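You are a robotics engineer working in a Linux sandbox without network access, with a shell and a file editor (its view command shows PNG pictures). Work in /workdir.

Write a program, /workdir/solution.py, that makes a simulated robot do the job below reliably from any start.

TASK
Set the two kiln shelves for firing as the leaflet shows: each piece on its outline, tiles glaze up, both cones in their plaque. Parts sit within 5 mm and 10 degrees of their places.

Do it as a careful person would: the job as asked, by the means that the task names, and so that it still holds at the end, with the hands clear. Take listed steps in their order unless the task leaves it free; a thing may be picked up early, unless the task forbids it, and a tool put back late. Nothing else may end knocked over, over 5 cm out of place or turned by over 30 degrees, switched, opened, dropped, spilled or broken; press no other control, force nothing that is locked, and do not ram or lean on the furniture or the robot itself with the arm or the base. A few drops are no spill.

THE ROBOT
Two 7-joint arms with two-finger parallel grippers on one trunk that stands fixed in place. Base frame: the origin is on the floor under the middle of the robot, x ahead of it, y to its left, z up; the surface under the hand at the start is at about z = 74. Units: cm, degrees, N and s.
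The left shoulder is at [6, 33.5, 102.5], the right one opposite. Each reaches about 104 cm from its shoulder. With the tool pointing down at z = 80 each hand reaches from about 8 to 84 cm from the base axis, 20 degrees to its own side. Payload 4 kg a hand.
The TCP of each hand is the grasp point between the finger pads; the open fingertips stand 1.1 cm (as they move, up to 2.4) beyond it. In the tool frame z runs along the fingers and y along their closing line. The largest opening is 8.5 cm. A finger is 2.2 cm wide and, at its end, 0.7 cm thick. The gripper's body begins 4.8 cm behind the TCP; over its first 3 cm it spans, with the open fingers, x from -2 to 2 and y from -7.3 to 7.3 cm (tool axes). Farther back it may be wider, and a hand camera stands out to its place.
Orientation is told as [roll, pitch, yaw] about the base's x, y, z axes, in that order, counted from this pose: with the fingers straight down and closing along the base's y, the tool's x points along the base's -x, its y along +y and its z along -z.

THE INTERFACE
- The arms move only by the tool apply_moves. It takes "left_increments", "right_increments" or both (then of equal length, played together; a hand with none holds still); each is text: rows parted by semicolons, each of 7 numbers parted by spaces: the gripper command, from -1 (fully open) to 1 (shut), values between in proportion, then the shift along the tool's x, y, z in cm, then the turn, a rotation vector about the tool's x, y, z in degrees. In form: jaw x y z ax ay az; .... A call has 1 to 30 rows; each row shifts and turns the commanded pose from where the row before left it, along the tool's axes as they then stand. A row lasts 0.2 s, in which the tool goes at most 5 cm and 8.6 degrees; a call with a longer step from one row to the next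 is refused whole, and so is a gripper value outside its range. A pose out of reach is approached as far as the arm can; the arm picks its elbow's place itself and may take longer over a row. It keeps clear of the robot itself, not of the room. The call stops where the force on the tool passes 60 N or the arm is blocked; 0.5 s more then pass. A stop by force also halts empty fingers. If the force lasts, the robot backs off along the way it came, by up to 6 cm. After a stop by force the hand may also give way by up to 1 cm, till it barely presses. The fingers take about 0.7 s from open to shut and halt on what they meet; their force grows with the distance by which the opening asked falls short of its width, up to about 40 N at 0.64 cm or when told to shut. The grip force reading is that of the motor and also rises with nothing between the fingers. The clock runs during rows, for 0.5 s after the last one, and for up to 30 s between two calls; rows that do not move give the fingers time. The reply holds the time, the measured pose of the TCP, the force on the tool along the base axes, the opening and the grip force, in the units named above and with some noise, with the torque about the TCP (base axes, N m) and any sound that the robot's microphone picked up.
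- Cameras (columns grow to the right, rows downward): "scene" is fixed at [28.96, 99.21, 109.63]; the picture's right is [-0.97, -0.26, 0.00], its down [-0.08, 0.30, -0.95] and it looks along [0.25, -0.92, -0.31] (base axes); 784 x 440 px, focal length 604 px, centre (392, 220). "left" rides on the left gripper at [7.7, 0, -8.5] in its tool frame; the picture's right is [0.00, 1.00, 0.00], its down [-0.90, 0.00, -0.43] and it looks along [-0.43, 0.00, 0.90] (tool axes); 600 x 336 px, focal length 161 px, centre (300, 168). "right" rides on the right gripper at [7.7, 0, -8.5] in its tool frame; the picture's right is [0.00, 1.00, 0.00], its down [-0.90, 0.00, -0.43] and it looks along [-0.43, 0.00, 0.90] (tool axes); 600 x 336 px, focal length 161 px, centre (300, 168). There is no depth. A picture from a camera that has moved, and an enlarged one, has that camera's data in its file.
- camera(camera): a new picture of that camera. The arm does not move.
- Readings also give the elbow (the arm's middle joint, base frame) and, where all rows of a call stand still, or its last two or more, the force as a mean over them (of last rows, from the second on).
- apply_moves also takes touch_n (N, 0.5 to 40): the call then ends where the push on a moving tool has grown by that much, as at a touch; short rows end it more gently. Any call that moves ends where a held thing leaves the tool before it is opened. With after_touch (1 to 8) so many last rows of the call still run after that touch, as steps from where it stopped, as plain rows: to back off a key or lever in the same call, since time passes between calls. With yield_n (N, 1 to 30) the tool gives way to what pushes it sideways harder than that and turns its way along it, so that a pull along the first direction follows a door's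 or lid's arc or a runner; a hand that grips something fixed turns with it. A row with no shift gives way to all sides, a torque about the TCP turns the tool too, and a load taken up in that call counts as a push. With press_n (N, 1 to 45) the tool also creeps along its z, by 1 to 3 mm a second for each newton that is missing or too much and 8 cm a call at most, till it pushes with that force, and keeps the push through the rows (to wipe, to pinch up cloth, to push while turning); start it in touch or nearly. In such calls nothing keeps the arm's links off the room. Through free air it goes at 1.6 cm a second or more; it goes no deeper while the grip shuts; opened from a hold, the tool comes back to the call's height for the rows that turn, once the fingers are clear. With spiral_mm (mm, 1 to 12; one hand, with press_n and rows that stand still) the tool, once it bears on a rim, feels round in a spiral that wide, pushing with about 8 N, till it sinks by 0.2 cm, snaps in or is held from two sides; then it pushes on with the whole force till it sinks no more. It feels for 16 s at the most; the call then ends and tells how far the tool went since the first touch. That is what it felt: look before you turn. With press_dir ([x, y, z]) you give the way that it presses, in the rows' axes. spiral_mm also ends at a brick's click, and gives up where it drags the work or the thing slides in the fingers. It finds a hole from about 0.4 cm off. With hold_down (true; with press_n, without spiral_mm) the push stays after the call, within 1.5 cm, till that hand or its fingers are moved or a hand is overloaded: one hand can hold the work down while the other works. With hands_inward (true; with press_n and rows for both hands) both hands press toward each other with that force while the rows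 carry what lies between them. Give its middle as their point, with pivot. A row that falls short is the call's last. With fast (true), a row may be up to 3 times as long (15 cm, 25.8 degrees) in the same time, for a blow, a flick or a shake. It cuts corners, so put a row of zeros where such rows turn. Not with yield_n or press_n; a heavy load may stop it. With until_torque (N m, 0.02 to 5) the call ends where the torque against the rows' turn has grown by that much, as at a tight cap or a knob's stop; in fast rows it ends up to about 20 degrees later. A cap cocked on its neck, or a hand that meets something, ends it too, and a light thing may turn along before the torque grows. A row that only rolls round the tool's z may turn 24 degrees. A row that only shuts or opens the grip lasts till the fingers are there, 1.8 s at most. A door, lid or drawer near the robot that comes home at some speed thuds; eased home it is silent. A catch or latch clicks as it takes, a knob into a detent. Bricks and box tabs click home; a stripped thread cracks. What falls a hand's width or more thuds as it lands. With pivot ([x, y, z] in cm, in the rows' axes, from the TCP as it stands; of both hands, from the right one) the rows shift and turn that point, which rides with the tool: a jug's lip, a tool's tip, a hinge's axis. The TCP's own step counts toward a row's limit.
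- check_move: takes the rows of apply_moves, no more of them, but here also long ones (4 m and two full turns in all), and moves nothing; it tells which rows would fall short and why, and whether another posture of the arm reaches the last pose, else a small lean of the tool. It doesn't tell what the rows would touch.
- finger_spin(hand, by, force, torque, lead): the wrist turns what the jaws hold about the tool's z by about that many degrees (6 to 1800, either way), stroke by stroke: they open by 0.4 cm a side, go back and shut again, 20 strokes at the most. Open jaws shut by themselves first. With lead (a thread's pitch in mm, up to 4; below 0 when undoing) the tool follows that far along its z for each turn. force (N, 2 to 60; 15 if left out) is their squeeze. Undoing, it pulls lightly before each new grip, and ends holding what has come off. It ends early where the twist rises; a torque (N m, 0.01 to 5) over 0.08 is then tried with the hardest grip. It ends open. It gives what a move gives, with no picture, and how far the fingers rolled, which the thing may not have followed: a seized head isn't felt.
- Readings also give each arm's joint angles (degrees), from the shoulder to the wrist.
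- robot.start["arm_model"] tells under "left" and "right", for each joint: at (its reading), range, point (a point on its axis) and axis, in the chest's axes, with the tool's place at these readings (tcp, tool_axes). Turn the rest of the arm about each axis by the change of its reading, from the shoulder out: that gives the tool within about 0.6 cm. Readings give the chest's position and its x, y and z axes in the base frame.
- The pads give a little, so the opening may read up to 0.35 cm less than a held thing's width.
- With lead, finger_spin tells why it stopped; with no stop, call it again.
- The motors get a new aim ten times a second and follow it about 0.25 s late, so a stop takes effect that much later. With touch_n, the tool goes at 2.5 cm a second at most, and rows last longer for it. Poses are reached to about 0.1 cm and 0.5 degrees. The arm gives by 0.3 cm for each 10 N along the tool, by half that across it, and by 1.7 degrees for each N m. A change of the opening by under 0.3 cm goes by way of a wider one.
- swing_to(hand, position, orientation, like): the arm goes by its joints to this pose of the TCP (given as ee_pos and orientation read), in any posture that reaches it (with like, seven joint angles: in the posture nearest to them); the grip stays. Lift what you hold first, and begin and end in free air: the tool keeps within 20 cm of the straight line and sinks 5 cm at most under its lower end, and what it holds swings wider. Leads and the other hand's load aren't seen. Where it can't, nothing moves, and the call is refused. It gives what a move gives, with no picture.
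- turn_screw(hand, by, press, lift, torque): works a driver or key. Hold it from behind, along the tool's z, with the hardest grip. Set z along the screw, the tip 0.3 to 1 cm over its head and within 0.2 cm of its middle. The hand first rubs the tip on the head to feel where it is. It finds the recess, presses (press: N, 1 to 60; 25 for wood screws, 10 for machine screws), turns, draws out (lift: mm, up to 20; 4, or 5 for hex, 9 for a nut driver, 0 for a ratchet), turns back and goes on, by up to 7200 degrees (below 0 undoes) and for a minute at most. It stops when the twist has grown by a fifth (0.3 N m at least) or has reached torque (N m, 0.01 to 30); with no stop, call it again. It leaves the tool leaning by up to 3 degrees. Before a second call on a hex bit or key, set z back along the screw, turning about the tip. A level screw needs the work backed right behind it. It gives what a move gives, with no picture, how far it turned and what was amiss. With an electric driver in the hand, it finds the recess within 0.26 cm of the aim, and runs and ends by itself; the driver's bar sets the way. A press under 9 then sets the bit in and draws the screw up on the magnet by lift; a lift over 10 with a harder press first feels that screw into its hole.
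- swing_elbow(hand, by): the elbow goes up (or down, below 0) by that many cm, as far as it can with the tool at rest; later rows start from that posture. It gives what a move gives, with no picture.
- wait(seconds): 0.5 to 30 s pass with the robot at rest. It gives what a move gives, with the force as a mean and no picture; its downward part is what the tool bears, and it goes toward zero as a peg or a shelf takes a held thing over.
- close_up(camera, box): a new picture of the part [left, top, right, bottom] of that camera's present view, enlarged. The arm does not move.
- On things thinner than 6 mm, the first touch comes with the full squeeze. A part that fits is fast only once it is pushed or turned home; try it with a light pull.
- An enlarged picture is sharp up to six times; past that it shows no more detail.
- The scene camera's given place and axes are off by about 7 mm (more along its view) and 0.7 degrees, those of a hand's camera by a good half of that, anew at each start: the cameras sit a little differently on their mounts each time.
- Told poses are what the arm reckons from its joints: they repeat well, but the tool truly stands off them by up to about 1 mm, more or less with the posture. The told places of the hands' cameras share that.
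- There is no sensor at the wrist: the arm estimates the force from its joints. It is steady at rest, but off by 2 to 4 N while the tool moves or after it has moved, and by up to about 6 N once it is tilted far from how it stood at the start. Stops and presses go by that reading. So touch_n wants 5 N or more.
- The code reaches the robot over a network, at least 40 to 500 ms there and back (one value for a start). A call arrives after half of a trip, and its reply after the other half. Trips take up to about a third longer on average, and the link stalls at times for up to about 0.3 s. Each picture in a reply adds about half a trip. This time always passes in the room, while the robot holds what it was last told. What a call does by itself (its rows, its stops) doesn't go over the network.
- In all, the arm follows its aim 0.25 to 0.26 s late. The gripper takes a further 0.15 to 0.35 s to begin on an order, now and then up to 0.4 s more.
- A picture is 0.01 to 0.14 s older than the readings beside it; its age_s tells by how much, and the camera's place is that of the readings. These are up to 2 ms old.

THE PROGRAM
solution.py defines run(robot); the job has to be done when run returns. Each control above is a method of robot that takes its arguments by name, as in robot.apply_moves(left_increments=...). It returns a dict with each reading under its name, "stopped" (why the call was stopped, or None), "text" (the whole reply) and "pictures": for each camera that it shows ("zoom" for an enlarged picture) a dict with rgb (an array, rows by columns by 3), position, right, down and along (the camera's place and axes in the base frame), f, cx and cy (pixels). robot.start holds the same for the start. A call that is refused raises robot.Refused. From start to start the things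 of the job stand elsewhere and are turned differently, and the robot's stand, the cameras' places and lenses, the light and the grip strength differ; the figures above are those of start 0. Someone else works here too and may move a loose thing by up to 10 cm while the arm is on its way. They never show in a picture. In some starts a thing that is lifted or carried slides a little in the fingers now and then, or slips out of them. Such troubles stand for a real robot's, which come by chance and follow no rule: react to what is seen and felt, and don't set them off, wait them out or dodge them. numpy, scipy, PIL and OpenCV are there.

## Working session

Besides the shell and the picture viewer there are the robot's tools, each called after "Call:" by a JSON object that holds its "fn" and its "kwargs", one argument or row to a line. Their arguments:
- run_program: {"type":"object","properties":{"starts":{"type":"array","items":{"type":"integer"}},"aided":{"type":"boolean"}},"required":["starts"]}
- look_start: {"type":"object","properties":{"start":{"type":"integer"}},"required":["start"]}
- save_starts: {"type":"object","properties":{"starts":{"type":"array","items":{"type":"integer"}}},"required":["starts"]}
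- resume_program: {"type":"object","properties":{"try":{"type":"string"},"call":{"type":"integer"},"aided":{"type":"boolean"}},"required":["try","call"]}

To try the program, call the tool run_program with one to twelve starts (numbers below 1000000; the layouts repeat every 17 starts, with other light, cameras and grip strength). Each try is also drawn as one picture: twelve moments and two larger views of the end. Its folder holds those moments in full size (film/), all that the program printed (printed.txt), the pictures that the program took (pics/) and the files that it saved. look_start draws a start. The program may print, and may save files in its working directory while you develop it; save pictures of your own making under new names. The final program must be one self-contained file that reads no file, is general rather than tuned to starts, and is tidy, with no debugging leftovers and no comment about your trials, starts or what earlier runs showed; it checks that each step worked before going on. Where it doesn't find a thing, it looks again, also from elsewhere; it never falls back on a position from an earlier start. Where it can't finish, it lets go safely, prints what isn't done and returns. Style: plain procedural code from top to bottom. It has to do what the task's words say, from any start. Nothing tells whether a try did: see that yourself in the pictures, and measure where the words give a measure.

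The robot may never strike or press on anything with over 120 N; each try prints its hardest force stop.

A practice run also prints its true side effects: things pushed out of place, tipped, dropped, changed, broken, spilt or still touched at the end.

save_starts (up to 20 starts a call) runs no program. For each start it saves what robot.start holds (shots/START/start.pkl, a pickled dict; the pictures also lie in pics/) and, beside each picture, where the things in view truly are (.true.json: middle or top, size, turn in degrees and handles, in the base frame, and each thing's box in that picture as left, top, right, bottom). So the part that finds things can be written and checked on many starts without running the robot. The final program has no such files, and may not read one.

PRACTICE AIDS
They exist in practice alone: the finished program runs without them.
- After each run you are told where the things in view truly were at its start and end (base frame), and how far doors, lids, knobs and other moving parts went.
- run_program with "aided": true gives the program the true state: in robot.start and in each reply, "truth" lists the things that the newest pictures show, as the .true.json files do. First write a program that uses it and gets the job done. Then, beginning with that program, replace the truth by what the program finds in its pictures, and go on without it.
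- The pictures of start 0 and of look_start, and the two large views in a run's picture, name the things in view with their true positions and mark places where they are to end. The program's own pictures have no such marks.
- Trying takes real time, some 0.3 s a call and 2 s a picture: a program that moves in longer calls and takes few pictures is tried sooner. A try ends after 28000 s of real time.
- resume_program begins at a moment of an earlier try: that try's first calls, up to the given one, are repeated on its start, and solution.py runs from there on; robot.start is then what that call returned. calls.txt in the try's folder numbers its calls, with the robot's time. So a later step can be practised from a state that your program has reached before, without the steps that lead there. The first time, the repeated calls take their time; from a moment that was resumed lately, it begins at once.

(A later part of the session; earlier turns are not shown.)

```bash
cd /workdir; wc -l src/*.py; cat build.sh; cat src/p1_geom.py src/p2_things.py
```

```text
  135 src/p1_geom.py
  201 src/p2_things.py
  178 src/p3_move.py
  185 src/p4_see.py
  251 src/p5_find.py
  201 src/p6_plan.py
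  392 src/p7_pieces.py
  176 src/p8_shelf.py
   34 src/p9_run.py
 1753 total
#!/bin/bash
# ./build.sh [final]
cd /workdir
if [ "$1" = final ]; then cat src/p*.py | grep -v '^ *LOG\.append' | python3 -c "import sys;print(sys.stdin.read().replace('LOG = []\n\n\n','').rstrip())" > solution.py
else cat src/p*.py dev.py $1 > solution.py; fi
python3 -m py_compile solution.py && wc -l solution.py
"""Loads two kiln shelves as the leaflet shows: hexagons, props, upper shelf, plaque, tiles and cones.

The hand cameras find every piece. Each one is looked at before it is picked, again in the fingers over
its outline, and once more after it is let go. Both hands together carry the upper shelf.
"""
from contextlib import suppress
from functools import lru_cache
from itertools import product

import cv2
import numpy as np
from scipy.optimize import nnls
from scipy.spatial import ConvexHull
from scipy.spatial.transform import Rotation

# ---------------------------------------------------------------- poses (4 x 4 matrices; cm and degrees)

UP = np.array([0.0, 0.0, 1.0])
inv = np.linalg.inv
norm = np.linalg.norm


def pose(x=0.0, y=0.0, z=0.0, yaw=0.0, pitch=0.0, roll=0.0):
    T = np.eye(4)
    T[:3, :3] = Rotation.from_euler("xyz", [roll, pitch, yaw], degrees=True).as_matrix()
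    T[:3, 3] = x, y, z
    return T


def twist(v):
    """The pose of a shift and a rotation vector."""
    T = np.eye(4)
    T[:3, :3] = Rotation.from_rotvec(v[3:], degrees=True).as_matrix()
    T[:3, 3] = v[:3]
    return T


def untwist(T):
    return np.r_[T[:3, 3], Rotation.from_matrix(T[:3, :3]).as_rotvec(degrees=True)]


def apart(A, B):
    """The distance and the angle between two poses."""
    return norm(untwist(inv(A) @ B).reshape(2, 3), axis=1)


def moved(T, shift):
    T = T.copy()
    T[:3, 3] += shift
    return T


def carry(T, points):
    return np.asarray(points) @ T[:3, :3].T + T[:3, 3]


def bearing(way):
    return np.degrees(np.arctan2(way[1], way[0]))


def heading(angle):
    return np.array([np.cos(np.radians(angle)), np.sin(np.radians(angle)), 0.0])


def tilt_of(T):
    return np.degrees(np.arccos(np.clip(T[2, 2], -1, 1)))


def wrap(angle, period=360.0):
    return (angle + period / 2) % period - period / 2


def tool_pose(x, y, z, facing, pitch=0.0, roll=0.0):
    """Fingers down, the camera on the side `facing`; pitch swings the fingertips toward that side."""
    return pose(x, y, z, facing, -pitch, roll + 180)


def tool_numbers(T):
    roll, pitch, facing = Rotation.from_matrix(T[:3, :3]).as_euler("xyz", degrees=True)
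    return np.r_[T[:3, 3], facing, -pitch, wrap(roll - 180)]


# ---------------------------------------------------------------- convex solids

def rect(length, width, z, x=0.0, y=0.0):
    return np.array([[x + a * length / 2, y + b * width / 2, z] for a, b in ((1, 1), (-1, 1), (-1, -1), (1, -1))])


def polygon(sides, radius, z, x=0.0, y=0.0):
    a = np.arange(sides) * 2 * np.pi / sides
    return np.c_[x + radius * np.cos(a), y + radius * np.sin(a), np.full(sides, z)]


def ring(corners):
    return list(zip(corners, np.roll(corners, -1, axis=0)))


def prism(foot, top):
    return ring(foot) + ring(top) + list(zip(foot, top))


def solid(*corners):
    corners = np.vstack(corners)
    return {"corners": corners, "planes": np.unique(ConvexHull(corners).equations.round(6), axis=0)}


def placed(T, solids):
    back = inv(T)
    return [{"corners": carry(T, s["corners"]), "planes": s["planes"] @ back} for s in solids]


def levels(solids):
    """The lowest and the highest z of the solids."""
    z = np.concatenate([s["corners"][:, 2] for s in solids])
    return z.min(), z.max()


def beyond_faces(solids, others):
    """For each pair, how far the other solid lies outside the face that parts them best."""
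    planes = np.vstack([s["planes"] for s in solids])
    heights = planes[:, :3] @ np.vstack([s["corners"] for s in others]).T + planes[:, 3:]
    least = np.minimum.reduceat(heights, np.cumsum([0] + [len(s["corners"]) for s in others[:-1]]), axis=1)
    return np.maximum.reduceat(least, np.cumsum([0] + [len(s["planes"]) for s in solids[:-1]]), axis=0)


def distances(solids, others):
    """The gap between each pair of solids: exact where it is small, else a lower bound."""
    gaps = np.maximum(beyond_faces(solids, others), beyond_faces(others, solids).T)
    for i, k in zip(*np.nonzero(gaps < 1.5)):
        links = (solids[i]["corners"][:, None] - others[k]["corners"]).reshape(-1, 3)
        mix = nnls(np.vstack([links.T, np.ones(len(links))]), np.r_[0, 0, 0, 1.0], maxiter=1000)[0]
        gaps[i, k] = norm(mix @ links) / mix.sum()
    return gaps


# ---------------------------------------------------------------- the kit (origins at the middle of the foot)

def dots(segments, spacing):
    """Points along the segments, with the segments' directions."""
    points, ways = [], []
    for a, b in segments:
        n = max(1, round(norm(b - a) / spacing) - 1)
        points += [a + (b - a) * (k + 1) / (n + 1) for k in range(n)]
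        ways += [(b - a) / norm(b - a)] * n
    return np.array(points).reshape(-1, 3), np.array(ways).reshape(-1, 3)


def shape(solids, edges=(), lines=(), bevels=(), rims=(), feet=(), spacing=0.3, **facts):
    """A form: its solids, and what to look for in pictures.

    Lines are drawn ones, bevels show only in outline, rims are brighter on their inner side and feet darker."""
    groups = edges, lines, bevels, rims, feet
    points, ways = dots([segment for group in groups for segment in group], spacing)
    sort = np.repeat(["edge", "line", "bevel", "rim", "foot"], [len(dots(group, spacing)[0]) for group in groups])
    return {"solids": solids, "opaque": solids, "painted": [s["corners"] for s in solids], "glazed": False, "flat": False,
            "points": points, "ways": ways, "sort": sort, **facts}


def shelf_shape(length, width, height, outlines):
    top = rect(length, width, height)
    lines = [line for outline in outlines for line in ring(outline + height * UP)]
    return shape([solid(top, rect(length, width, 0))], rims=ring(top), lines=lines, spacing=0.7,
                 size=(length, width, height), turns=2)


def tile_shape(foot, top, **facts):
    """A bare wall up to the rim, then glaze, with a bevel from the shoulder to the top."""
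    rim, shoulder = foot + 0.72 * UP, foot + 0.88 * UP
    return shape([solid(foot, shoulder, top)], bevels=ring(shoulder) + ring(top), rims=ring(rim), feet=ring(foot),
                 painted=[np.vstack([rim, top])], glazed=True, flat=True, bite=BITE, **facts)


HEXAGON_SPOTS = [(0, 3.342), (0, -3.342), *product((5.786, -5.786), [0]), *product((5.786, -5.786), (6.684, -6.684))]
PROP_SPOTS = list(product((11.77, -11.77), (5.586, -5.586)))
LINER_SPOTS = [(8.278, 4.19), (-8.278, -4.19)]
OBLONG_SPOTS = [(8.278, -3.591), (-8.278, 3.591)]
POCKET_SPOTS = [(2.8, 0), (-2.8, 0)]
BITE = 0.12
STAND_HEIGHT = 3.5
STAND_BARS = [(2.7, 9.3, 7), (2.7, 9.3, -7), (12, 3.1, 0)]
PROP = rect(2.69, 2.69, 0), rect(2.69, 2.69, 5.05)
PLAQUE = rect(11.2, 3.4, 0), rect(11.2, 3.4, 1.2)
POCKETS = [edge for s in POCKET_SPOTS for edge in ring(rect(3.34, 2.74, 1.2, *s)) + ring(rect(2.94, 2.34, 1, *s))]
CARD = np.array([[15.2, 21.05, 26.5], [0, 21.05, 0.3], [0, -21.05, 0.3], [15.2, -21.05, 26.5]])
CONE_BASE = rect(2.77, 2.17, 0), rect(2.77, 2.17, 1.92)
CONE_SPIRE = polygon(3, 0.77, 1.92, 0.11), polygon(3, 0.26, 6.18, 0.6)

# turns: how many ways round it fits. holds: the camera's side and the width between the fingers.
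# bite: the fingertips' height over its foot. slack: how far from its middle it may be held.
FORMS = {
    "bottom shelf": shelf_shape(30, 22, 2.2, [polygon(6, 3.077, 0, *s) for s in HEXAGON_SPOTS]
                                + [rect(3.04, 3.04, 0, *s) for s in PROP_SPOTS]),
    "upper shelf": shelf_shape(28, 15, 1.5, [rect(3.64, 11.42, 0)] + [rect(10.42, 2.14, 0, *s) for s in LINER_SPOTS]
                               + [rect(10.42, 5.335, 0, *s) for s in OBLONG_SPOTS]),
    "hexagon": tile_shape(polygon(6, 2.91, 0), polygon(6, 2.81, 1.03),
                          turns=6, holds=[(a, 5.08) for a in range(0, 360, 60)], slack=[0]),
    "liner": tile_shape(rect(10.12, 1.86, 0), rect(9.94, 1.68, 1.03),
                        turns=2, holds=[(0, 1.9), (180, 1.9)], slack=[0, 2, -2, 3.8, -3.8]),
    "oblong": tile_shape(rect(10.12, 5.04, 0), rect(9.94, 4.86, 1.03),
                         turns=2, holds=[(0, 5.08), (180, 5.08)], slack=[0, 2, -2]),
    "prop": shape([solid(*PROP)], prism(*PROP) + ring(polygon(12, 0.66, 5.05)),
                  turns=4, holds=[(a, 2.8) for a in range(0, 360, 90)], bite=2.0, slack=[0]),
    "plaque": shape([solid(*PLAQUE)], prism(*PLAQUE) + POCKETS, opaque=[solid(PLAQUE[0], PLAQUE[0] + UP)],
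                    flat=True, turns=2, holds=[(0, 3.4), (180, 3.4)], bite=BITE, slack=[0, 2, -2]),
    "cone": shape([solid(*CONE_BASE), solid(*CONE_SPIRE)], prism(*CONE_BASE) + prism(*CONE_SPIRE)[3:], spacing=0.2,
                  turns=1, holds=[(0, 2.2), (180, 2.2), (90, 2.8), (270, 2.8)], bite=0.85, slack=[0]),
    "stand": shape([solid(rect(a, b, 0, x), rect(a, b, STAND_HEIGHT, x)) for a, b, x in STAND_BARS]),
    "leaflet": shape([solid(rect(20.4, 42.1, 0, 10.2), CARD)], rims=ring(CARD)[:3], spacing=1.5),
    "wall": shape([solid(rect(4, 300, 0, 22.2), rect(4, 300, 80, 22.2))]),
}

# What each kind of piece goes on, and where on it.
SEATS = {
    "hexagon": ("bottom shelf", [pose(*s, 2.2) for s in HEXAGON_SPOTS]),
    "prop": ("bottom shelf", [pose(*s, 2.2) for s in PROP_SPOTS]),
    "upper shelf": ("bottom shelf", [pose(z=7.28)]),
    "plaque": ("upper shelf", [pose(z=1.5, yaw=90)]),
    "liner": ("upper shelf", [pose(*s, 1.5) for s in LINER_SPOTS]),
    "oblong": ("upper shelf", [pose(*s, 1.5) for s in OBLONG_SPOTS]),
    "cone": ("plaque", [pose(*s, 0.52) for s in POCKET_SPOTS]),
}
PIECES = ("prop", "plaque", "cone", "oblong", "liner", "hexagon")
POSTURES = {"upright": pose(), "upside down": pose(roll=180), "left up": pose(roll=90), "right up": pose(roll=-90),
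            "back up": pose(pitch=90), "front up": pose(pitch=-90)}


def corners_of(kind):
    return FORMS[kind]["solids"][0]["corners"]


def radius_of(kind):
    return norm(corners_of(kind)[:, :2], axis=1).max()


def middle_of(kind, T):
    return carry(T, (corners_of(kind).min(axis=0) + corners_of(kind).max(axis=0)) / 2)


def resting(kind, posture):
    """The pose of a piece that lies over the origin in that posture."""
    turn = POSTURES[posture]
    return moved(turn, -np.r_[middle_of(kind, turn)[:2], carry(turn, corners_of(kind))[:, 2].min()])


def posture_of(kind, T):
    """The posture into which a piece so turned would settle."""
    return max(POSTURES, key=lambda name: POSTURES[name][2, :3] @ (T[2, :3] / np.ptp(corners_of(kind), axis=0)))


# ---------------------------------------------------------------- the robot

SIDE = {"left": 1, "right": -1}
UPPER_ARM, FOREARM, WRIST_TO_TCP = 42.1, 31.4, 31.0
EASY_POSTURE = [-36, 27, 0, 84, 0, 69, 36]
FULL_GAP = 8.5
HAND_BODY = [solid(rect(6, 6, -5.85), polygon(8, 4.8, -11), polygon(8, 4.8, -35), rect(3, 4, -8.5, -5)),
             solid(rect(6, 6, -12.5, 7), rect(3, 5, -7, 8))]


def fingertip(gap):
    """How far the fingertips stand beyond the TCP."""
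    return np.sqrt(5.75 ** 2 - (gap / 2 - 0.57) ** 2) - 3.3


@lru_cache(None)
def hand_solids(gap):
    """Both fingers with their links, then the palm and, last, the camera; in the tool's frame."""
    g, tip = gap / 2, fingertip(gap)
    bars = [(1.1, (g, tip), (g + 0.75, tip), (g, tip - 3.8), (g + 0.75, tip - 3.8)),
            (0.9, (g + 0.3, tip - 1.4), (g + 1.4, tip - 1.9), (g + 3.1, tip - 4.9), (g + 3.1, tip - 5.6), (g + 0.3, tip - 5)),
            (1.95, (g + 0.15, tip - 4.2), (g + 0.8, tip - 3.8), (g + 1.4, tip - 4.5), (2.2, -8), (0.7, -7.4)),
            (1.4, (g + 2, tip - 5), (g + 3.1, tip - 5), (6.9, -8.5), (6.2, -9.4), (3, -9))]
    finger = [solid([[s * half, y, z] for y, z in corners for s in (1, -1)]) for half, *corners in bars]
    return finger + placed(pose(yaw=180), finger) + HAND_BODY


def hand_at(T, gap):
    return placed(T, hand_solids(round(min(gap, FULL_GAP), 1)))


# ---------------------------------------------------------------- what is known so far

ARMS = {hand: {"mount": np.eye(4), "load": [], "asked": FULL_GAP, "missed": []} for hand in SIDE}
TABLE = {"z": 74.0}
THINGS = []
CHECKS = {}


def all_of(kind):
    return [thing for thing in THINGS if thing["kind"] == kind]


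def the(kind):
    return next(iter(all_of(kind)), None)


def set_pose(thing, T):
    """A thing's bulk reaches down to the table: what is clear of it can be lowered there from above."""
    solids = placed(T, FORMS[thing["kind"]]["solids"])
    bulk = [solid(s["corners"] + 0.1 * UP, s["corners"] * [1, 1, 0]) for s in solids]
    thing.update(T=T, solids=solids, bulk=bulk)


def remember(kind, T, **facts):
    THINGS.append({"kind": kind, "lost": False, "astray": False, "seat": None, **facts})
    set_pose(THINGS[-1], T)
    return THINGS[-1]


def others(*things):
    return [other for other in THINGS if not any(other is thing for thing in things)]


def load_on(thing):
    """What is seated on this thing."""
    return [other for other in THINGS if other["seat"] is not None and SEATS[other["kind"]][0] == thing["kind"]]


def set_pose_with_load(thing, T):
    for other in load_on(thing):
        set_pose_with_load(other, T @ inv(thing["T"]) @ other["T"])
    set_pose(thing, T)


def forget(*things):
    THINGS[:] = others(*things)


def seats_of(kinds):
    return [(kind, seat) for kind in kinds for seat in range(len(SEATS[kind][1]))]


def solids_of(things):
    return [s for thing in things for s in thing["solids"]]
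```

```bash
cd /workdir; cat src/p3_move.py src/p4_see.py
```

```text
# ---------------------------------------------------------------- moving the arms

def take_readings(reply):
    for hand, arm in ARMS.items():
        arm["at"] = pose(*reply[hand + "_ee_pos"], *reply[hand + "_orientation"][::-1]) @ pose(pitch=180)
        arm["gap"] = reply[hand + "_finger_gap"]
        arm["force"] = np.array(reply[hand + "_contact_force"])
        arm["joints"] = reply[hand + "_joint angles"]
        arm["elbow"] = np.array(reply[hand + "_elbow"])


def shoulder(hand):
    return np.array([6.0, 33.5 * SIDE[hand], 102.5])


def raised_elbow(hand, T):
    """Where the wrist is for this tool pose, and the elbow at its highest."""
    wrist = T[:3, 3] - WRIST_TO_TCP * T[:3, 2]
    span = norm(wrist - shoulder(hand))
    along = (wrist - shoulder(hand)) / span
    over = UP - along * along[2]
    cosine = min(1, (UPPER_ARM ** 2 + span ** 2 - FOREARM ** 2) / (2 * UPPER_ARM * span))
    return wrist, shoulder(hand) + UPPER_ARM * (cosine * along + np.sqrt(1 - cosine ** 2) * over / norm(over))


def strain(hand, T, leeway=0.0):
    """A cost for how near this pose takes the arm to the ends of its joints; infinite beyond them."""
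    wrist, elbow = raised_elbow(hand, T)
    span = norm(wrist - shoulder(hand))
    forearm = (wrist - elbow) / norm(wrist - elbow)
    outward = heading(bearing(wrist - shoulder(hand)))
    inward = outward * forearm[2] - UP * (forearm @ outward)
    bend = np.degrees(np.arctan2(inward @ T[:3, 2], forearm @ T[:3, 2]))
    turn = abs(bearing(forearm @ T[:3, :3]))
    if not (27 - leeway < span < 72 + leeway / 2 and 8 - 10 * leeway < bend < 112 and turn < 155 + 5 * leeway):
        return np.inf
    if any(np.abs(T - missed).max() < 1 and np.abs(T - missed)[:3, :3].max() < 0.1 for missed in ARMS[hand]["missed"]):
        return np.inf
    return max(0, span - 67, 33 - span) + max(0, 25 - bend, bend - 100) / 4 + (turn / 90) ** 3


def leg(hand, A, B, pace=1.0):
    """The poses, one for each row, from A to B. The hand turns the way that its last joint allows."""
    a, b = tool_numbers(A), tool_numbers(B)
    for numbers, T in ((a, A), (b, B)):
        outward = bearing(raised_elbow(hand, T)[0] - shoulder(hand))
        if apart(T, ARMS[hand]["aim"]).max() < 1:
            outward -= SIDE[hand] * ARMS[hand]["joints"][6]
        numbers[3] = outward + wrap(numbers[3] - outward)
    if abs(wrap(b[3] - a[3])) < 15:
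        b[3] = a[3] + wrap(b[3] - a[3])
    rows = int(np.ceil(max(norm(b[:3] - a[:3]) / 4.8, norm(b[3:] - a[3:]) / 7.5, 0.01) / pace))
    return [tool_pose(*(a + (b - a) * (k + 1) / rows)) for k in range(rows)]


def through(hand, *poses, pace=1.0):
    """The rows from where the hand is through these poses."""
    stops = [ARMS[hand]["aim"], *poses]
    return [T for A, B in zip(stops, stops[1:]) for T in leg(hand, A, B, pace)]


def increments(paths):
    """Each hand's path, written as rows."""
    texts = {}
    for hand, path in paths.items():
        jaw = np.clip(1 - 2 * ARMS[hand]["asked"] / FULL_GAP, -1, 1)
        steps = [untwist(inv(A) @ B) for A, B in zip([ARMS[hand]["aim"], *path], path)]
        texts[hand + "_increments"] = ";".join(" ".join(f"{v:.4f}" for v in [jaw, *step]) for step in steps)
    return texts


def play(robot, paths, **options):
    """Move each hand along its path. Tells whether all of them got to the end."""
    for first in range(0, max(map(len, paths.values())), 30):
        parts = {hand: path[first:first + 30] for hand, path in paths.items()}
        try:
            reply = robot.apply_moves(**increments(parts), **options)
        except robot.Refused:
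            return False
        take_readings(reply)
        cut_short = bool(reply["stopped"]) or "out of reach" in reply["text"]
        for hand, part in parts.items():
            arm = ARMS[hand]
            if hand + " hand out of reach" in reply["text"]:
                arm["missed"].append(paths[hand][-1])
            share = 1 if cut_short else 0 if len(paths) == 2 else 0.3
            arm["aim"] = part[-1] @ twist(share * untwist(inv(part[-1]) @ arm["at"]))
        if cut_short:
            return False
    return True


def go(robot, hand, *poses, pace=1.0, **options):
    return play(robot, {hand: through(hand, *poses, pace=pace)}, **options)


def set_gap(robot, hand, gap):
    ARMS[hand]["asked"] = gap
    return play(robot, {hand: [ARMS[hand]["aim"]] * 3})


def gaps_to(solids, things):
    """How near the solids come to each of the things."""
    if not things:
        return np.zeros(0)
    gaps = distances(solids, [s for thing in things for s in thing["bulk"]]).min(axis=0)
    return np.minimum.reduceat(gaps, np.cumsum([0] + [len(thing["bulk"]) for thing in things[:-1]]))


def way_cost(hand, stops, gap):
    """A cost for going through these poses, which grows steeply when the way is tight or out of reach."""
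    path = [T for A, B in zip(stops, stops[1:]) for T in leg(hand, A, B, 0.5)]
    effort = np.minimum([strain(hand, T, leeway=1) for T in path], 90).max()
    room = 1.5
    for T in path:
        body = hand_at(T, gap) + placed(T, ARMS[hand]["load"])
        room = min([room, *gaps_to(body, THINGS)])
        if room < 0.1:
            break
    return effort + np.interp(room, (0, 0.5, 1.5), (200, 30, 0)) + 0.05 * len(path)


def travel(robot, hand, goal, gap=None):
    """Rise no higher than is needed to clear everything, cross over, and come down to the goal."""
    arm = ARMS[hand]
    start = arm["aim"]
    arm["asked"] = arm["asked"] if gap is None else gap
    middle = (start[:3, 3] + goal[:3, 3]) / 2
    easy = shoulder(hand) + 58 * heading(bearing(middle - shoulder(hand)))
    detours = [[], [(start, middle)], [(goal, middle)], [(start, easy), (goal, easy)]]
    lowest = max(goal[2, 3], min(start[2, 3], TABLE["z"] + 18))
    best, least = None, np.inf
    for slanting, rise, detour in product((False, True), (0, 1.5, 3, 4.5, 6, 8, 11, 15), detours):
        cost = rise + 2 * len(detour) + 12 * slanting
        if cost < least:
            spots = [(start, start[:3, 3]), *detour, (goal, goal[:3, 3])]
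            stops = [moved(T, np.r_[spot[:2], lowest + rise] - T[:3, 3]) for T, spot in spots]
            if slanting or start[2, 3] > stops[0][2, 3]:
                stops[0] = start
            cost += way_cost(hand, stops, max(arm["asked"], arm["gap"]))
            if cost < least:
                best, least = stops, cost
    return go(robot, hand, best[0], *best, goal, goal)


def lift_elbow(robot, hand):
    sag = raised_elbow(hand, ARMS[hand]["at"])[1][2] - ARMS[hand]["elbow"][2]
    if sag > 1.5:
        with suppress(robot.Refused):
            take_readings(robot.swing_elbow(hand=hand, by=float(sag)))


def twisted(hand):
    """Whether the arm has drifted into a posture that leaves its joints little room."""
    joints = np.array(ARMS[hand]["joints"])
    return joints[1] < 0 or np.abs(joints[[0, 2, 4]]).max() > 105


def park(robot, hand):
    """Bring the hand to its place at the side, with the arm in its easy posture."""
    arm, rest = ARMS[hand], tool_pose(45, 62 * SIDE[hand], TABLE["z"] + 24, 0)
    if apart(arm["aim"], rest)[0] > 2:
        lift_elbow(robot, hand)
        travel(robot, hand, rest)
    if (twisted(hand) or apart(arm["aim"], rest)[0] > 2) and arm["at"][2, 3] > TABLE["z"] + 18:
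        with suppress(robot.Refused):
            take_readings(robot.swing_to(hand=hand, position=rest[:3, 3].tolist(), orientation=[0, 0, 180], like=EASY_POSTURE))
            arm.update(aim=arm["at"], missed=[])


def take_turn(robot, hand):
    """Get the other hand out of the way, and this arm's elbow up."""
    park(robot, "left" if hand == "right" else "right")
    if twisted(hand):
        park(robot, hand)
    lift_elbow(robot, hand)


# ---------------------------------------------------------------- pictures, and fitting forms to their edges

def make_view(hand, picture):
    arm, told = ARMS[hand], np.eye(4)
    axes = np.c_[picture["right"], picture["down"], picture["along"]]
    told[:3] = np.c_[Rotation.from_matrix(axes).as_matrix(), picture["position"]]
    arm["at"] = told @ inv(arm.setdefault("camera", inv(arm["at"]) @ told))
    hands = [s for a in ARMS.values() for s in hand_at(a["at"], a["gap"])[:-1 if a is arm else None]]
    return {"hand": hand, "told": told, "hands": hands, "f": picture["f"],
            "centre": np.array([picture["cx"], picture["cy"]]) - 0.5,
            "image": cv2.GaussianBlur(np.asarray(picture["rgb"], np.float32), (0, 0), 0.9)}


def look(robot, hand):
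    return make_view(hand, robot.camera(camera=hand)["pictures"][hand])


def look_closely(robot, hand, solids):
    """An enlarged picture of these solids."""
    whole = {**ARMS[hand]["first view"], "told": ARMS[hand]["at"] @ ARMS[hand]["camera"]}
    size = np.array(whole["image"].shape[1::-1])
    uv = project(whole, np.vstack([s["corners"] for s in solids])).clip(0, size)
    half = size / 2 * np.clip(((np.ptp(uv, axis=0) + 30) / size).max(), 0.3, 1)
    middle = np.clip((uv.min(axis=0) + uv.max(axis=0)) / 2, half, size - half)
    box = [int(round(v)) for v in (*(middle - half), *(middle + half))]
    return make_view(hand, robot.close_up(camera=hand, box=box)["pictures"]["zoom"])


def eye(view):
    return view["told"] @ ARMS[view["hand"]]["mount"]


def project(view, points):
    local = carry(inv(eye(view)), points)
    return view["centre"] + view["f"] * local[..., :2] / np.maximum(local[..., 2:], 0.1)


def cast(view, pixel, z):
    """Where the ray through this pixel meets the level z."""
    E = eye(view)
    ray = E[:3, :3] @ np.r_[(pixel - view["centre"]) / view["f"], 1]
    return E[:3, 3] + ray * (z - E[2, 3]) / min(ray[2], -0.02)


def sample(image, pixels):
    flat = pixels.reshape(-1, pixels.shape[-2], 2).astype(np.float32)
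    return cv2.remap(image, flat, None, cv2.INTER_LINEAR, borderMode=cv2.BORDER_REPLICATE).reshape(pixels.shape[:-1] + image.shape[2:])


def hidden(origin, points, solids, grow):
    """Which points lie behind the solids, grown by that much, as seen from the origin."""
    planes = np.vstack([s["planes"] for s in solids])
    firsts = np.cumsum([0] + [len(s["planes"]) for s in solids[:-1]])
    rate = (points - origin) @ planes[:, :3].T
    t = (grow - planes[:, :3] @ origin - planes[:, 3]) / np.where(np.abs(rate) < 1e-9, 1e-9, rate)
    enter = np.maximum.reduceat(np.where(rate < 0, t, 0), firsts, axis=1)
    leave = np.minimum.reduceat(np.where(rate >= 0, t, 1), firsts, axis=1)
    return (np.maximum(enter, 0) < np.minimum(leave, 1)).any(axis=1)


def in_sight(view, points, screens=()):
    uv = project(view, points)
    inside = np.all((uv > 6) & (uv < np.array(view["image"].shape[1::-1]) - 7), axis=1)
    return inside & ~hidden(eye(view)[:3, 3], points, [*view["hands"], *screens], 0.08)


def find_edges(view, form, T, reach, screens=()):
    """For each visible edge point, the strongest edge or drawn line within `reach` cm across it."""
    points, origin = carry(T, form["points"]), eye(view)[:3, 3]
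    tested = np.where(form["sort"][:, None] == "bevel", 2 * points - origin, points)
    seen = in_sight(view, points, screens) & ~hidden(origin, tested, placed(T, form["opaque"]), -0.01)
    if seen.sum() < 3:
        return None
    points = points[seen]
    uv = project(view, points)
    way = project(view, points + 0.01 * form["ways"][seen] @ T[:3, :3].T) - uv
    normal = way[:, ::-1] * [1, -1] / np.maximum(norm(way, axis=1, keepdims=True), 1e-9)
    scale = carry(inv(eye(view)), points)[:, 2] / view["f"]
    span = np.maximum(reach / scale, 1.5)
    steps = np.arange(-np.ceil(span.max()) - 2, np.ceil(span.max()) + 2.1, 0.5)
    profile = sample(view["image"], uv[:, None] + normal[:, None] * steps[:, None])
    change, sort = profile[:, 4:-2] - profile[:, 2:-4], form["sort"][seen, None]
    edge_on = np.abs(((project(view, points + 0.7 * T[:3, 2]) - uv) * normal).sum(axis=1, keepdims=True)) < 2.5
    step = norm(change, axis=2) * (edge_on | (T[2, 2] < 0.8) | (sort != np.where(change.sum(axis=2) > 0, "foot", "rim")))
    line = (profile[:, 6:] + profile[:, :-6] - 2 * profile[:, 3:-3]).mean(axis=2)
    response = np.where(sort == "line", line, step)
    offsets, inner = steps[4:-4], response[:, 1:-1]
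    peaks = (inner >= response[:, :-2]) & (inner > response[:, 2:]) & (np.abs(offsets) <= span[:, None])
    merit = peaks * np.sqrt(np.maximum(inner, 0)) * np.exp(-(offsets / span[:, None]) ** 2)
    best = merit.argmax(axis=1)
    a, b, c = (response[np.arange(len(best)), best + k] for k in range(3))
    offset = offsets[best] + 0.25 * np.clip((a - c) / np.minimum(a - 2 * b + c, -1e-6), -1, 1)
    return {"view": view, "points": form["points"][seen], "seen": seen, "pixels": uv + normal * offset[:, None],
            "normal": normal * scale[:, None], "weight": (merit.max(axis=1) > 0) * np.clip((b - 2) / 10, 0, 1)}


def misses(found, T):
    """How far, in cm, the form's edges at this pose lie from those found."""
    return np.concatenate([((project(e["view"], carry(T, e["points"])) - e["pixels"]) * e["normal"]).sum(axis=1)
                           for e in found])


def solve(residuals, weight, x, spread, noise):
    """Robust least squares, each unknown drawn toward zero according to its spread."""
    free = np.flatnonzero(spread)
    prior = 1 / np.asarray(spread, float)[free] ** 2
    for _ in range(2):
        r = residuals(x)
        J = np.array([(residuals(x + 0.01 * np.eye(len(x))[k]) - r) / 0.01 for k in free]).T
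        w = weight / (1 + (r / noise) ** 2) / 0.1 ** 2
        x[free] -= np.linalg.solve(J.T @ (J * w[:, None]) + np.diag(prior), J.T @ (w * r) + prior * x[free])
    return x


LEVEL = (1, 1, 0, 0, 0, 15)


def refine(views, kind, T, screens=(), spread=LEVEL, frame=None, reaches=(0.45, 0.3, 0.2, 0.12, 0.1)):
    """Fit a pose to the edges, as far as `spread` frees each shift and turn along the frame's axes.

    Returns it with the share of the visible edge points that agree."""
    frame = pose(*T[:3, 3]) if frame is None else frame
    start, x = inv(frame) @ T, np.zeros(6)
    for reach in reaches:
        found = [e for e in (find_edges(v, FORMS[kind], frame @ twist(x) @ start, reach, screens) for v in views) if e]
        if sum(len(e["weight"]) for e in found) < 12:
            return T, 0.0
        weight = np.concatenate([e["weight"] for e in found])
        x = solve(lambda y: misses(found, frame @ twist(y) @ start), weight, x, spread, reach / 2)
    T = frame @ twist(x) @ start
    allowed = np.maximum(0.075, 0.7 * np.concatenate([norm(e["normal"], axis=1) for e in found]))
    return T, np.mean((np.abs(misses(found, T)) < allowed) & (weight > 0.25))


def closeness(view, kind, T):
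    """How exactly the form's edges at this pose lie on those of the picture, from 0 to 1."""
    edges = find_edges(view, FORMS[kind], T, 0.1)
    return np.mean((edges["weight"] > 0.25) / (1 + (misses([edges], T) / 0.04) ** 2)) if edges else 0.0


def refine_widely(views, kind, T, spread, screens=()):
    """The best of the fits begun at this pose and round about it."""
    best = T, 0.0
    for x, y in product((0, 1.1, -1.1), repeat=2):
        fit = refine(views, kind, T @ pose(x, y), screens, spread, reaches=(1, 0.7, 0.4, 0.2, 0.1))
        best = max(best, fit, key=lambda fit: fit[1])
        if best[1] > 0.88:
            break
    return best


def refine_finely(views, kind, T, screens=()):
    """A level fit that does not rest on a wrong edge close beside the right one."""
    best = refine(views, kind, T, screens)
    turn = np.degrees(0.2 / radius_of(kind))
    for _ in range(2):
        around = best[0]
        for x, y, yaw in np.vstack([np.eye(3), -np.eye(3)]) * [0.2, 0.2, turn] if 0.3 < best[1] < 0.96 else ():
            fit = refine(views, kind, around @ pose(x, y, 0, yaw), screens, reaches=(0.12, 0.1, 0.1))
            best = fit if fit[1] > best[1] + 0.01 else best
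        if best[0] is around:
            break
    return best


def fit_mount(views, shelf):
    """Fit how the camera really sits on its hand, and the shelf's pose. Tells whether all the views then agree."""
    arm, kind, start, x = ARMS[views[0]["hand"]], shelf["kind"], shelf["T"], np.zeros(10)

    def apply(y):
        arm["mount"] = twist(y[:6])
        return start @ pose(*y[6:])

    poses = [refine_widely([view], kind, apply(x), (1, 1, 1, 1, 1, 3))[0] for view in views]
    for reach, noise in ((0.15, 2), (0.3, 0.15), (0.2, 0.1), (0.12, 0.06), (0.1, 0.05)):
        found = [e for e in (find_edges(view, FORMS[kind], T, reach) for view, T in zip(views, poses)) if e]
        weight = np.concatenate([e["weight"] for e in found])
        x = solve(lambda y: misses(found, apply(y)), weight, x, [0.5] * 3 + [0.6] * 3 + [5, 5, 1, 5], noise)
        poses = [apply(x)] * len(views)
    set_pose(shelf, poses[0])
    fits = [refine([view], kind, shelf["T"]) for view in views]
    LOG.append(("mount", x.round(2), [(apart(T, shelf["T"])[0].round(2), share.round(2)) for T, share in fits]))
    return all(share > 0.7 and apart(T, shelf["T"])[0] < 0.25 for T, share in fits)
```

```bash
cd /workdir; cat src/p5_find.py
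```

```text
# ---------------------------------------------------------------- finding things

def paint(view, corner_sets, grow=0):
    """The pixels covered by the convex hulls of these sets of corners."""
    mask = np.zeros(view["image"].shape[:2], np.uint8)
    back = inv(eye(view))
    for corners in corner_sets:
        local = carry(back, corners)
        ahead, behind = local[local[:, 2] > 0.5], local[local[:, 2] <= 0.5, None]
        if len(ahead):
            cuts = ahead + (behind - ahead) * (0.5 - ahead[:, 2:]) / (behind - ahead)[..., 2:]
            local = np.vstack([ahead, cuts.reshape(-1, 3)])
            uv = view["centre"] + view["f"] * local[:, :2] / local[:, 2:]
            cv2.fillConvexPoly(mask, cv2.convexHull(np.int32(uv * 8)), 255, cv2.LINE_AA, 3)
    return cv2.dilate(mask, np.ones((2 * grow + 1,) * 2, np.uint8)) > 250


def cover(view, solids, grow=0):
    return paint(view, [s["corners"] for s in solids], grow)


def silhouette(view, kind, T, grow=0):
    return paint(view, [carry(T, corners) for corners in FORMS[kind]["painted"]], grow)


def shelves():
    return all_of("bottom shelf") + all_of("upper shelf")


def sort_colours(view):
    """Add to the view which pixels have each kind's colour, judged against the table's."""
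    spots = np.array(list(product(range(30, 78, 2), range(-50, 51, 2), [TABLE["z"]])))
    spots = spots[in_sight(view, spots, solids_of(THINGS))]
    if len(spots) > 10:
        TABLE[view["hand"]] = np.median(sample(view["image"], project(view, spots)), axis=0)
    ratio = (view["image"] + 4) / (TABLE[view["hand"]] + 4)
    grey = ratio.mean(axis=2)
    red, blue, light = (ratio[..., 0] - ratio[..., 1]) / grey, (ratio[..., 2] - ratio[..., 1]) / grey, np.log(grey)
    hue, strength = np.degrees(np.arctan2(-blue, red)), np.hypot(red, blue)
    lit = ratio.max(axis=2) > 0.4
    warm = lit & (strength > 0.24)
    pale = (light > 0.2) & (strength < 0.35) & (light + 2 * (red - blue) > 0.5)
    pink = (light > np.where(red > 0.11, -0.45, 0.1)) & (strength < 0.3) & (red > 0.05) & (red + blue > -0.01)
    for shelf in shelves():
        top = paint(view, [shelf["solids"][0]["corners"][:4]], 2)
        bare = top & pale & ~cover(view, solids_of(t for t in THINGS if t["kind"] in PIECES))
        if bare.sum() > 50:
            pink &= ~top | (red + blue > np.median((red + blue)[bare]) + 0.045)
    masks = {"hexagon": pink, "prop": warm & (hue > 58) & (hue < 90), "cone": warm & (hue > 27) & (hue < 52),
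             "plaque": warm & (hue > 10) & (hue < 30), "liner": lit & (blue > 0.2) & (red > 0.05),
             "oblong": (light > 0.1) & (red < -0.05) & (blue < -0.05), "pale": pale,
             "table": (strength < np.where(light < -0.6, 0.25, 0.15)) & ~pale & (light > -1.6)}
    view["colours"] = {name: cv2.medianBlur(mask.astype(np.uint8), 3) > 0 for name, mask in masks.items()}
    hands = cover(view, view["hands"], 2) | (cover(view, view["hands"], 14) & (light < -1.3))
    view["blind"] = np.pad(hands[1:-1, 1:-1], 1, constant_values=True)
    return view


def best_rectangle(views, z, length, width, angles):
    """The pose of the pale rectangle that stands out best on the level z, and how well (up to 2)."""
    xs, ys = np.arange(20, 98, 0.5), np.arange(-65, 65, 0.5)
    grid = np.stack(np.meshgrid(xs, ys, [z], indexing="ij"), axis=-1)[:, :, 0]
    votes = [sample(np.float32((2 * v["colours"]["pale"] - 1) * ~v["blind"]), project(v, grid)) for v in views]
    plan = np.sum(votes, axis=0) / np.maximum(np.abs(votes).sum(axis=0), 1)
    offsets = np.dstack(np.mgrid[-50:51, -50:51]) * 0.5
    fits = []
    for angle in angles:
        u, v = offsets @ heading(angle)[:2], offsets @ heading(angle + 90)[:2]
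        out = np.maximum(np.abs(u) - length / 2, np.abs(v) - width / 2)
        inside, around = (out < 0) & (out > -3), (out > 0) & (out < 2)
        score = cv2.filter2D(plan, -1, inside / inside.sum() - around / around.sum(), borderType=cv2.BORDER_CONSTANT)
        i, k = np.unravel_index(score.argmax(), score.shape)
        fits.append((pose(xs[i], ys[k], z, angle), score[i, k]))
    return max(fits, key=lambda fit: fit[1])


def fit_shelf(views, kind, T, screens=()):
    """A shelf's pose near this one and on the same level, if its edges and outlines are there; else None."""
    fits = [refine_widely([v], kind, T, (1, 1, 0.5, 0, 0, 10), screens) for v in views
            if in_sight(v, carry(T, FORMS[kind]["points"])).mean() > 0.6]
    found, share = max(fits, key=lambda fit: fit[1], default=(T, 0))
    return moved(found, (T[2, 3] - found[2, 3]) * UP) if share > 0.45 else None


def find_shelf(views, kind, foot):
    """The pose of a shelf whose underside is at that level, or None."""
    length, width, height = FORMS[kind]["size"]
    return fit_shelf(views, kind, moved(best_rectangle(views, foot + height, length, width, range(0, 180, 3))[0], -height * UP))


def find_leaflet(views):
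    """The pose at which the card's edges stand out best against the table, or None."""
    form, spots, fits = FORMS["leaflet"], np.array(list(product(range(66, 96), range(-28, 29), [TABLE["z"]]))), []
    inward = 0.8 * np.cross([-0.87, 0, 0.5], form["ways"])
    lights = [np.where(view["blind"], np.nan, np.log(view["image"].mean(axis=2) + 4)) for view in views]
    for yaw in range(-14, 15, 2):
        sides = [spots[:, None] + carry(pose(yaw=yaw), form["points"] + way * inward) for way in (1, -1)]
        contrast = [np.subtract(*(sample(light, project(view, side)) for side in sides)) for view, light in zip(views, lights)]
        score = np.nansum(np.clip(np.hstack(contrast) / 0.4, -1, 1), axis=1) / len(inward)
        fits.append((pose(*spots[score.argmax()], yaw), score.max()))
    T, score = max(fits, key=lambda fit: fit[1])
    LOG.append(("leaflet", score))
    return T if score > 0.9 else None


def floor_at(point, headroom=np.inf):
    """The level of what a piece would lie on here, leaving out a shelf that is farther than that above the point."""
    tops = [levels(s["solids"])[1] for s in shelves()
            if np.all(np.abs(carry(inv(s["T"]), point)[:2]) < np.array(FORMS[s["kind"]]["size"][:2]) / 2)]
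    return max([TABLE["z"], *(top for top in tops if top < point[2] + headroom)])


def floors():
    return [TABLE["z"], *(levels(shelf["solids"])[1] for shelf in shelves())]


def laid_flat(kind, T):
    """The pose in which a piece would come to rest from this one, with no other piece in its way."""
    middle, rest = middle_of(kind, T), resting(kind, posture_of(kind, T))
    return pose(*middle[:2], floor_at(middle, 0), bearing((T @ inv(rest))[:, 0])) @ rest


def patches(mask):
    """The area and the middle of each patch in the mask."""
    solid_part = cv2.morphologyEx(np.uint8(mask), cv2.MORPH_OPEN, np.ones((3, 3), np.uint8))
    _, _, sizes, middles = cv2.connectedComponentsWithStats(solid_part)
    return list(zip(sizes[1:, 4], middles[1:]))


def evidence(view, kind, floor, things):
    """+1 where the picture has this kind's colour, -1 where not, 0 where one of the things may be in the way."""
    tall = [t for t in things if levels(t["solids"])[1] > floor + 0.5]
    alike = [t for t in tall if t["kind"] == kind or t["kind"] not in PIECES or t["astray"]]
    sides = cover(view, solids_of(shelves()), 2) & ~paint(view, [s["solids"][0]["corners"][:4] for s in shelves()])
    unclear = view["blind"] | cover(view, solids_of(alike), 2) | sides
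    return np.where(view["colours"][kind], 1, -1 * ~cover(view, solids_of(tall), 1)).astype(np.float32) * ~unclear


def agreement(view, kind, T, signs):
    """The share of a piece that is in plain view, and how much of that has its colour."""
    corners = project(view, carry(T, np.vstack(FORMS[kind]["painted"])))
    if np.any(corners < 0) or np.any(corners > view["image"].shape[1::-1]):
        return 0, 0
    inside = signs[silhouette(view, kind, T)]
    return np.mean(inside != 0), np.sum(inside > 0) / max(np.sum(inside != 0), 1)


def match(view, kind, T, signs):
    """Slide the silhouette over the evidence. Gives the best pose on the same level, and its score."""
    shadow = silhouette(view, kind, T).astype(np.uint8)
    x, y, w, h = cv2.boundingRect(shadow)
    if not w:
        return T, -np.inf
    pad = max(w, h) // 2
    window = signs[max(y - pad, 0):y + h + pad, max(x - pad, 0):x + w + pad]
    scores = cv2.matchTemplate(window, np.float32(shadow[y:y + h, x:x + w]), cv2.TM_CCORR)
    _, score, _, corner = cv2.minMaxLoc(scores)
    middle = carry(T, np.vstack(FORMS[kind]["painted"]).mean(axis=0))
    shift = np.array(corner) - [min(x, pad), min(y, pad)]
    return moved(T, cast(view, project(view, middle) + shift, middle[2]) - middle), score


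def fit_piece(view, kind, pixel, floor, signs, things):
    """The pose of a piece of this kind that shows at that pixel, or None."""
    form, fits = FORMS[kind], []
    for yaw in range(0, 360 // form["turns"], 12):
        T = pose(yaw=yaw)
        middle = carry(T, np.vstack(form["painted"]).mean(axis=0))
        fits.append(match(view, kind, moved(T, cast(view, pixel, floor + middle[2]) - middle), signs))
    fits.sort(key=lambda fit: -fit[1])
    screens = solids_of(t for t in things if levels(t["solids"])[1] > floor + 0.5)
    fits = [refine([view], kind, match(view, kind, T, signs)[0], screens) for T, _ in fits[:8 if kind == "cone" else 2]]
    T, share = max(fits, key=lambda fit: fit[1] + agreement(view, kind, fit[0], signs)[1])
    plain, coloured = agreement(view, kind, T, signs)
    body = cover(view, placed(T, form["solids"]), 2)
    around = cover(view, placed(T, form["solids"]), 5) & ~body & (signs != 0)
    ground = view["colours"]["table" if floor == TABLE["z"] else "pale"] & (signs < 0)
    LOG.append((kind, T[:3, 3].round(1), np.round([plain, coloured, share, ground[around].mean() if around.any() else -1], 2)))
    if plain > 0.55 and coloured > 0.7 and share > 0.5 and ground[around].sum() > 0.5 * around.sum() \
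            and abs(floor_at(T[:3, 3]) - floor) < 0.1:
        return T


LOG = []


def range_to(view, T):
    return norm(T[:3, 3] - eye(view)[:3, 3])


def doubt_pieces(view):
    """Mark the pieces that are not where they were; measure those that are nearer than before."""
    for piece in [t for t in THINGS if t["kind"] in PIECES and not t["astray"] and range_to(view, t["T"]) < 50]:
        signs = evidence(view, piece["kind"], levels(piece["solids"])[0], others(piece))
        plain, coloured = agreement(view, piece["kind"], piece["T"], signs)
        if plain > 0.5:
            piece["lost"] = coloured < 0.5 and (piece["T"][2, 3] > TABLE["z"] + 1 or
                                                refine([view], piece["kind"], piece["T"], screens_for(piece))[1] < 0.85)
        if plain > 0.7 and not piece["lost"] and range_to(view, piece["T"]) < 0.8 * piece["range"]:
            measure(view, piece)


def doubt_shelves(view):
    """Mark a shelf that is in plain view but whose edges are not where they were."""
    for shelf in [s for s in shelves() if range_to(view, s["T"]) < 40]:
        if in_sight(view, carry(shelf["T"], FORMS[shelf["kind"]]["points"]), screens_for(shelf)).mean() > 0.6:
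            shelf["lost"] = fit_shelf([view], shelf["kind"], shelf["T"], screens_for(shelf)) is None
            LOG.append(("shelf lost", shelf["kind"])) if shelf["lost"] else 0


def find_pieces(view):
    """Add the pieces that the picture shows and that are not yet known."""
    for kind, floor in product(PIECES, floors()):
        known = [t for t in THINGS if not t["lost"]]
        signs = evidence(view, kind, floor, known)
        for area, pixel in patches(signs > 0):
            T = pose(*cast(view, pixel, floor + 1) - UP)
            if area < 30 or range_to(view, T) > 55 or abs(T[1, 3]) > 68 or abs(floor_at(T[:3, 3]) - floor) > 0.1:
                continue
            if 0.3 < area / max(silhouette(view, kind, T).sum(), 1) < 3.5:
                T = fit_piece(view, kind, pixel, floor, signs, known)
                if T is not None:
                    lost = [t for t in all_of(kind) if t["lost"]]
                    forget(*sorted(lost, key=lambda t: apart(t["T"], T)[0])[:1])
                    known.append(remember(kind, T, range=range_to(view, T)))
                    signs = evidence(view, kind, floor, known)


def screens_for(thing):
    return solids_of(t for t in others(thing) if not t["lost"] and levels(t["solids"])[1] > levels(thing["solids"])[0] + 0.5)


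def measure(view, thing, screens=()):
    """Fit a known thing to its edges in this view. Tells whether they are there."""
    T, share = refine_finely([view], thing["kind"], thing["T"], [*screens, *screens_for(thing)])
    LOG.append(("measure " + thing["kind"], T[:3, 3].round(2), np.round([*apart(T, thing["T"]), share], 2)))
    if share > 0.5:
        set_pose_with_load(thing, T)
        thing["range"] = range_to(view, T)
    return share > 0.5


def study(view):
    """Bring what is known up to date with this picture."""
    sort_colours(view)
    doubt_shelves(view)
    doubt_pieces(view)
    find_pieces(view)
    return view
```

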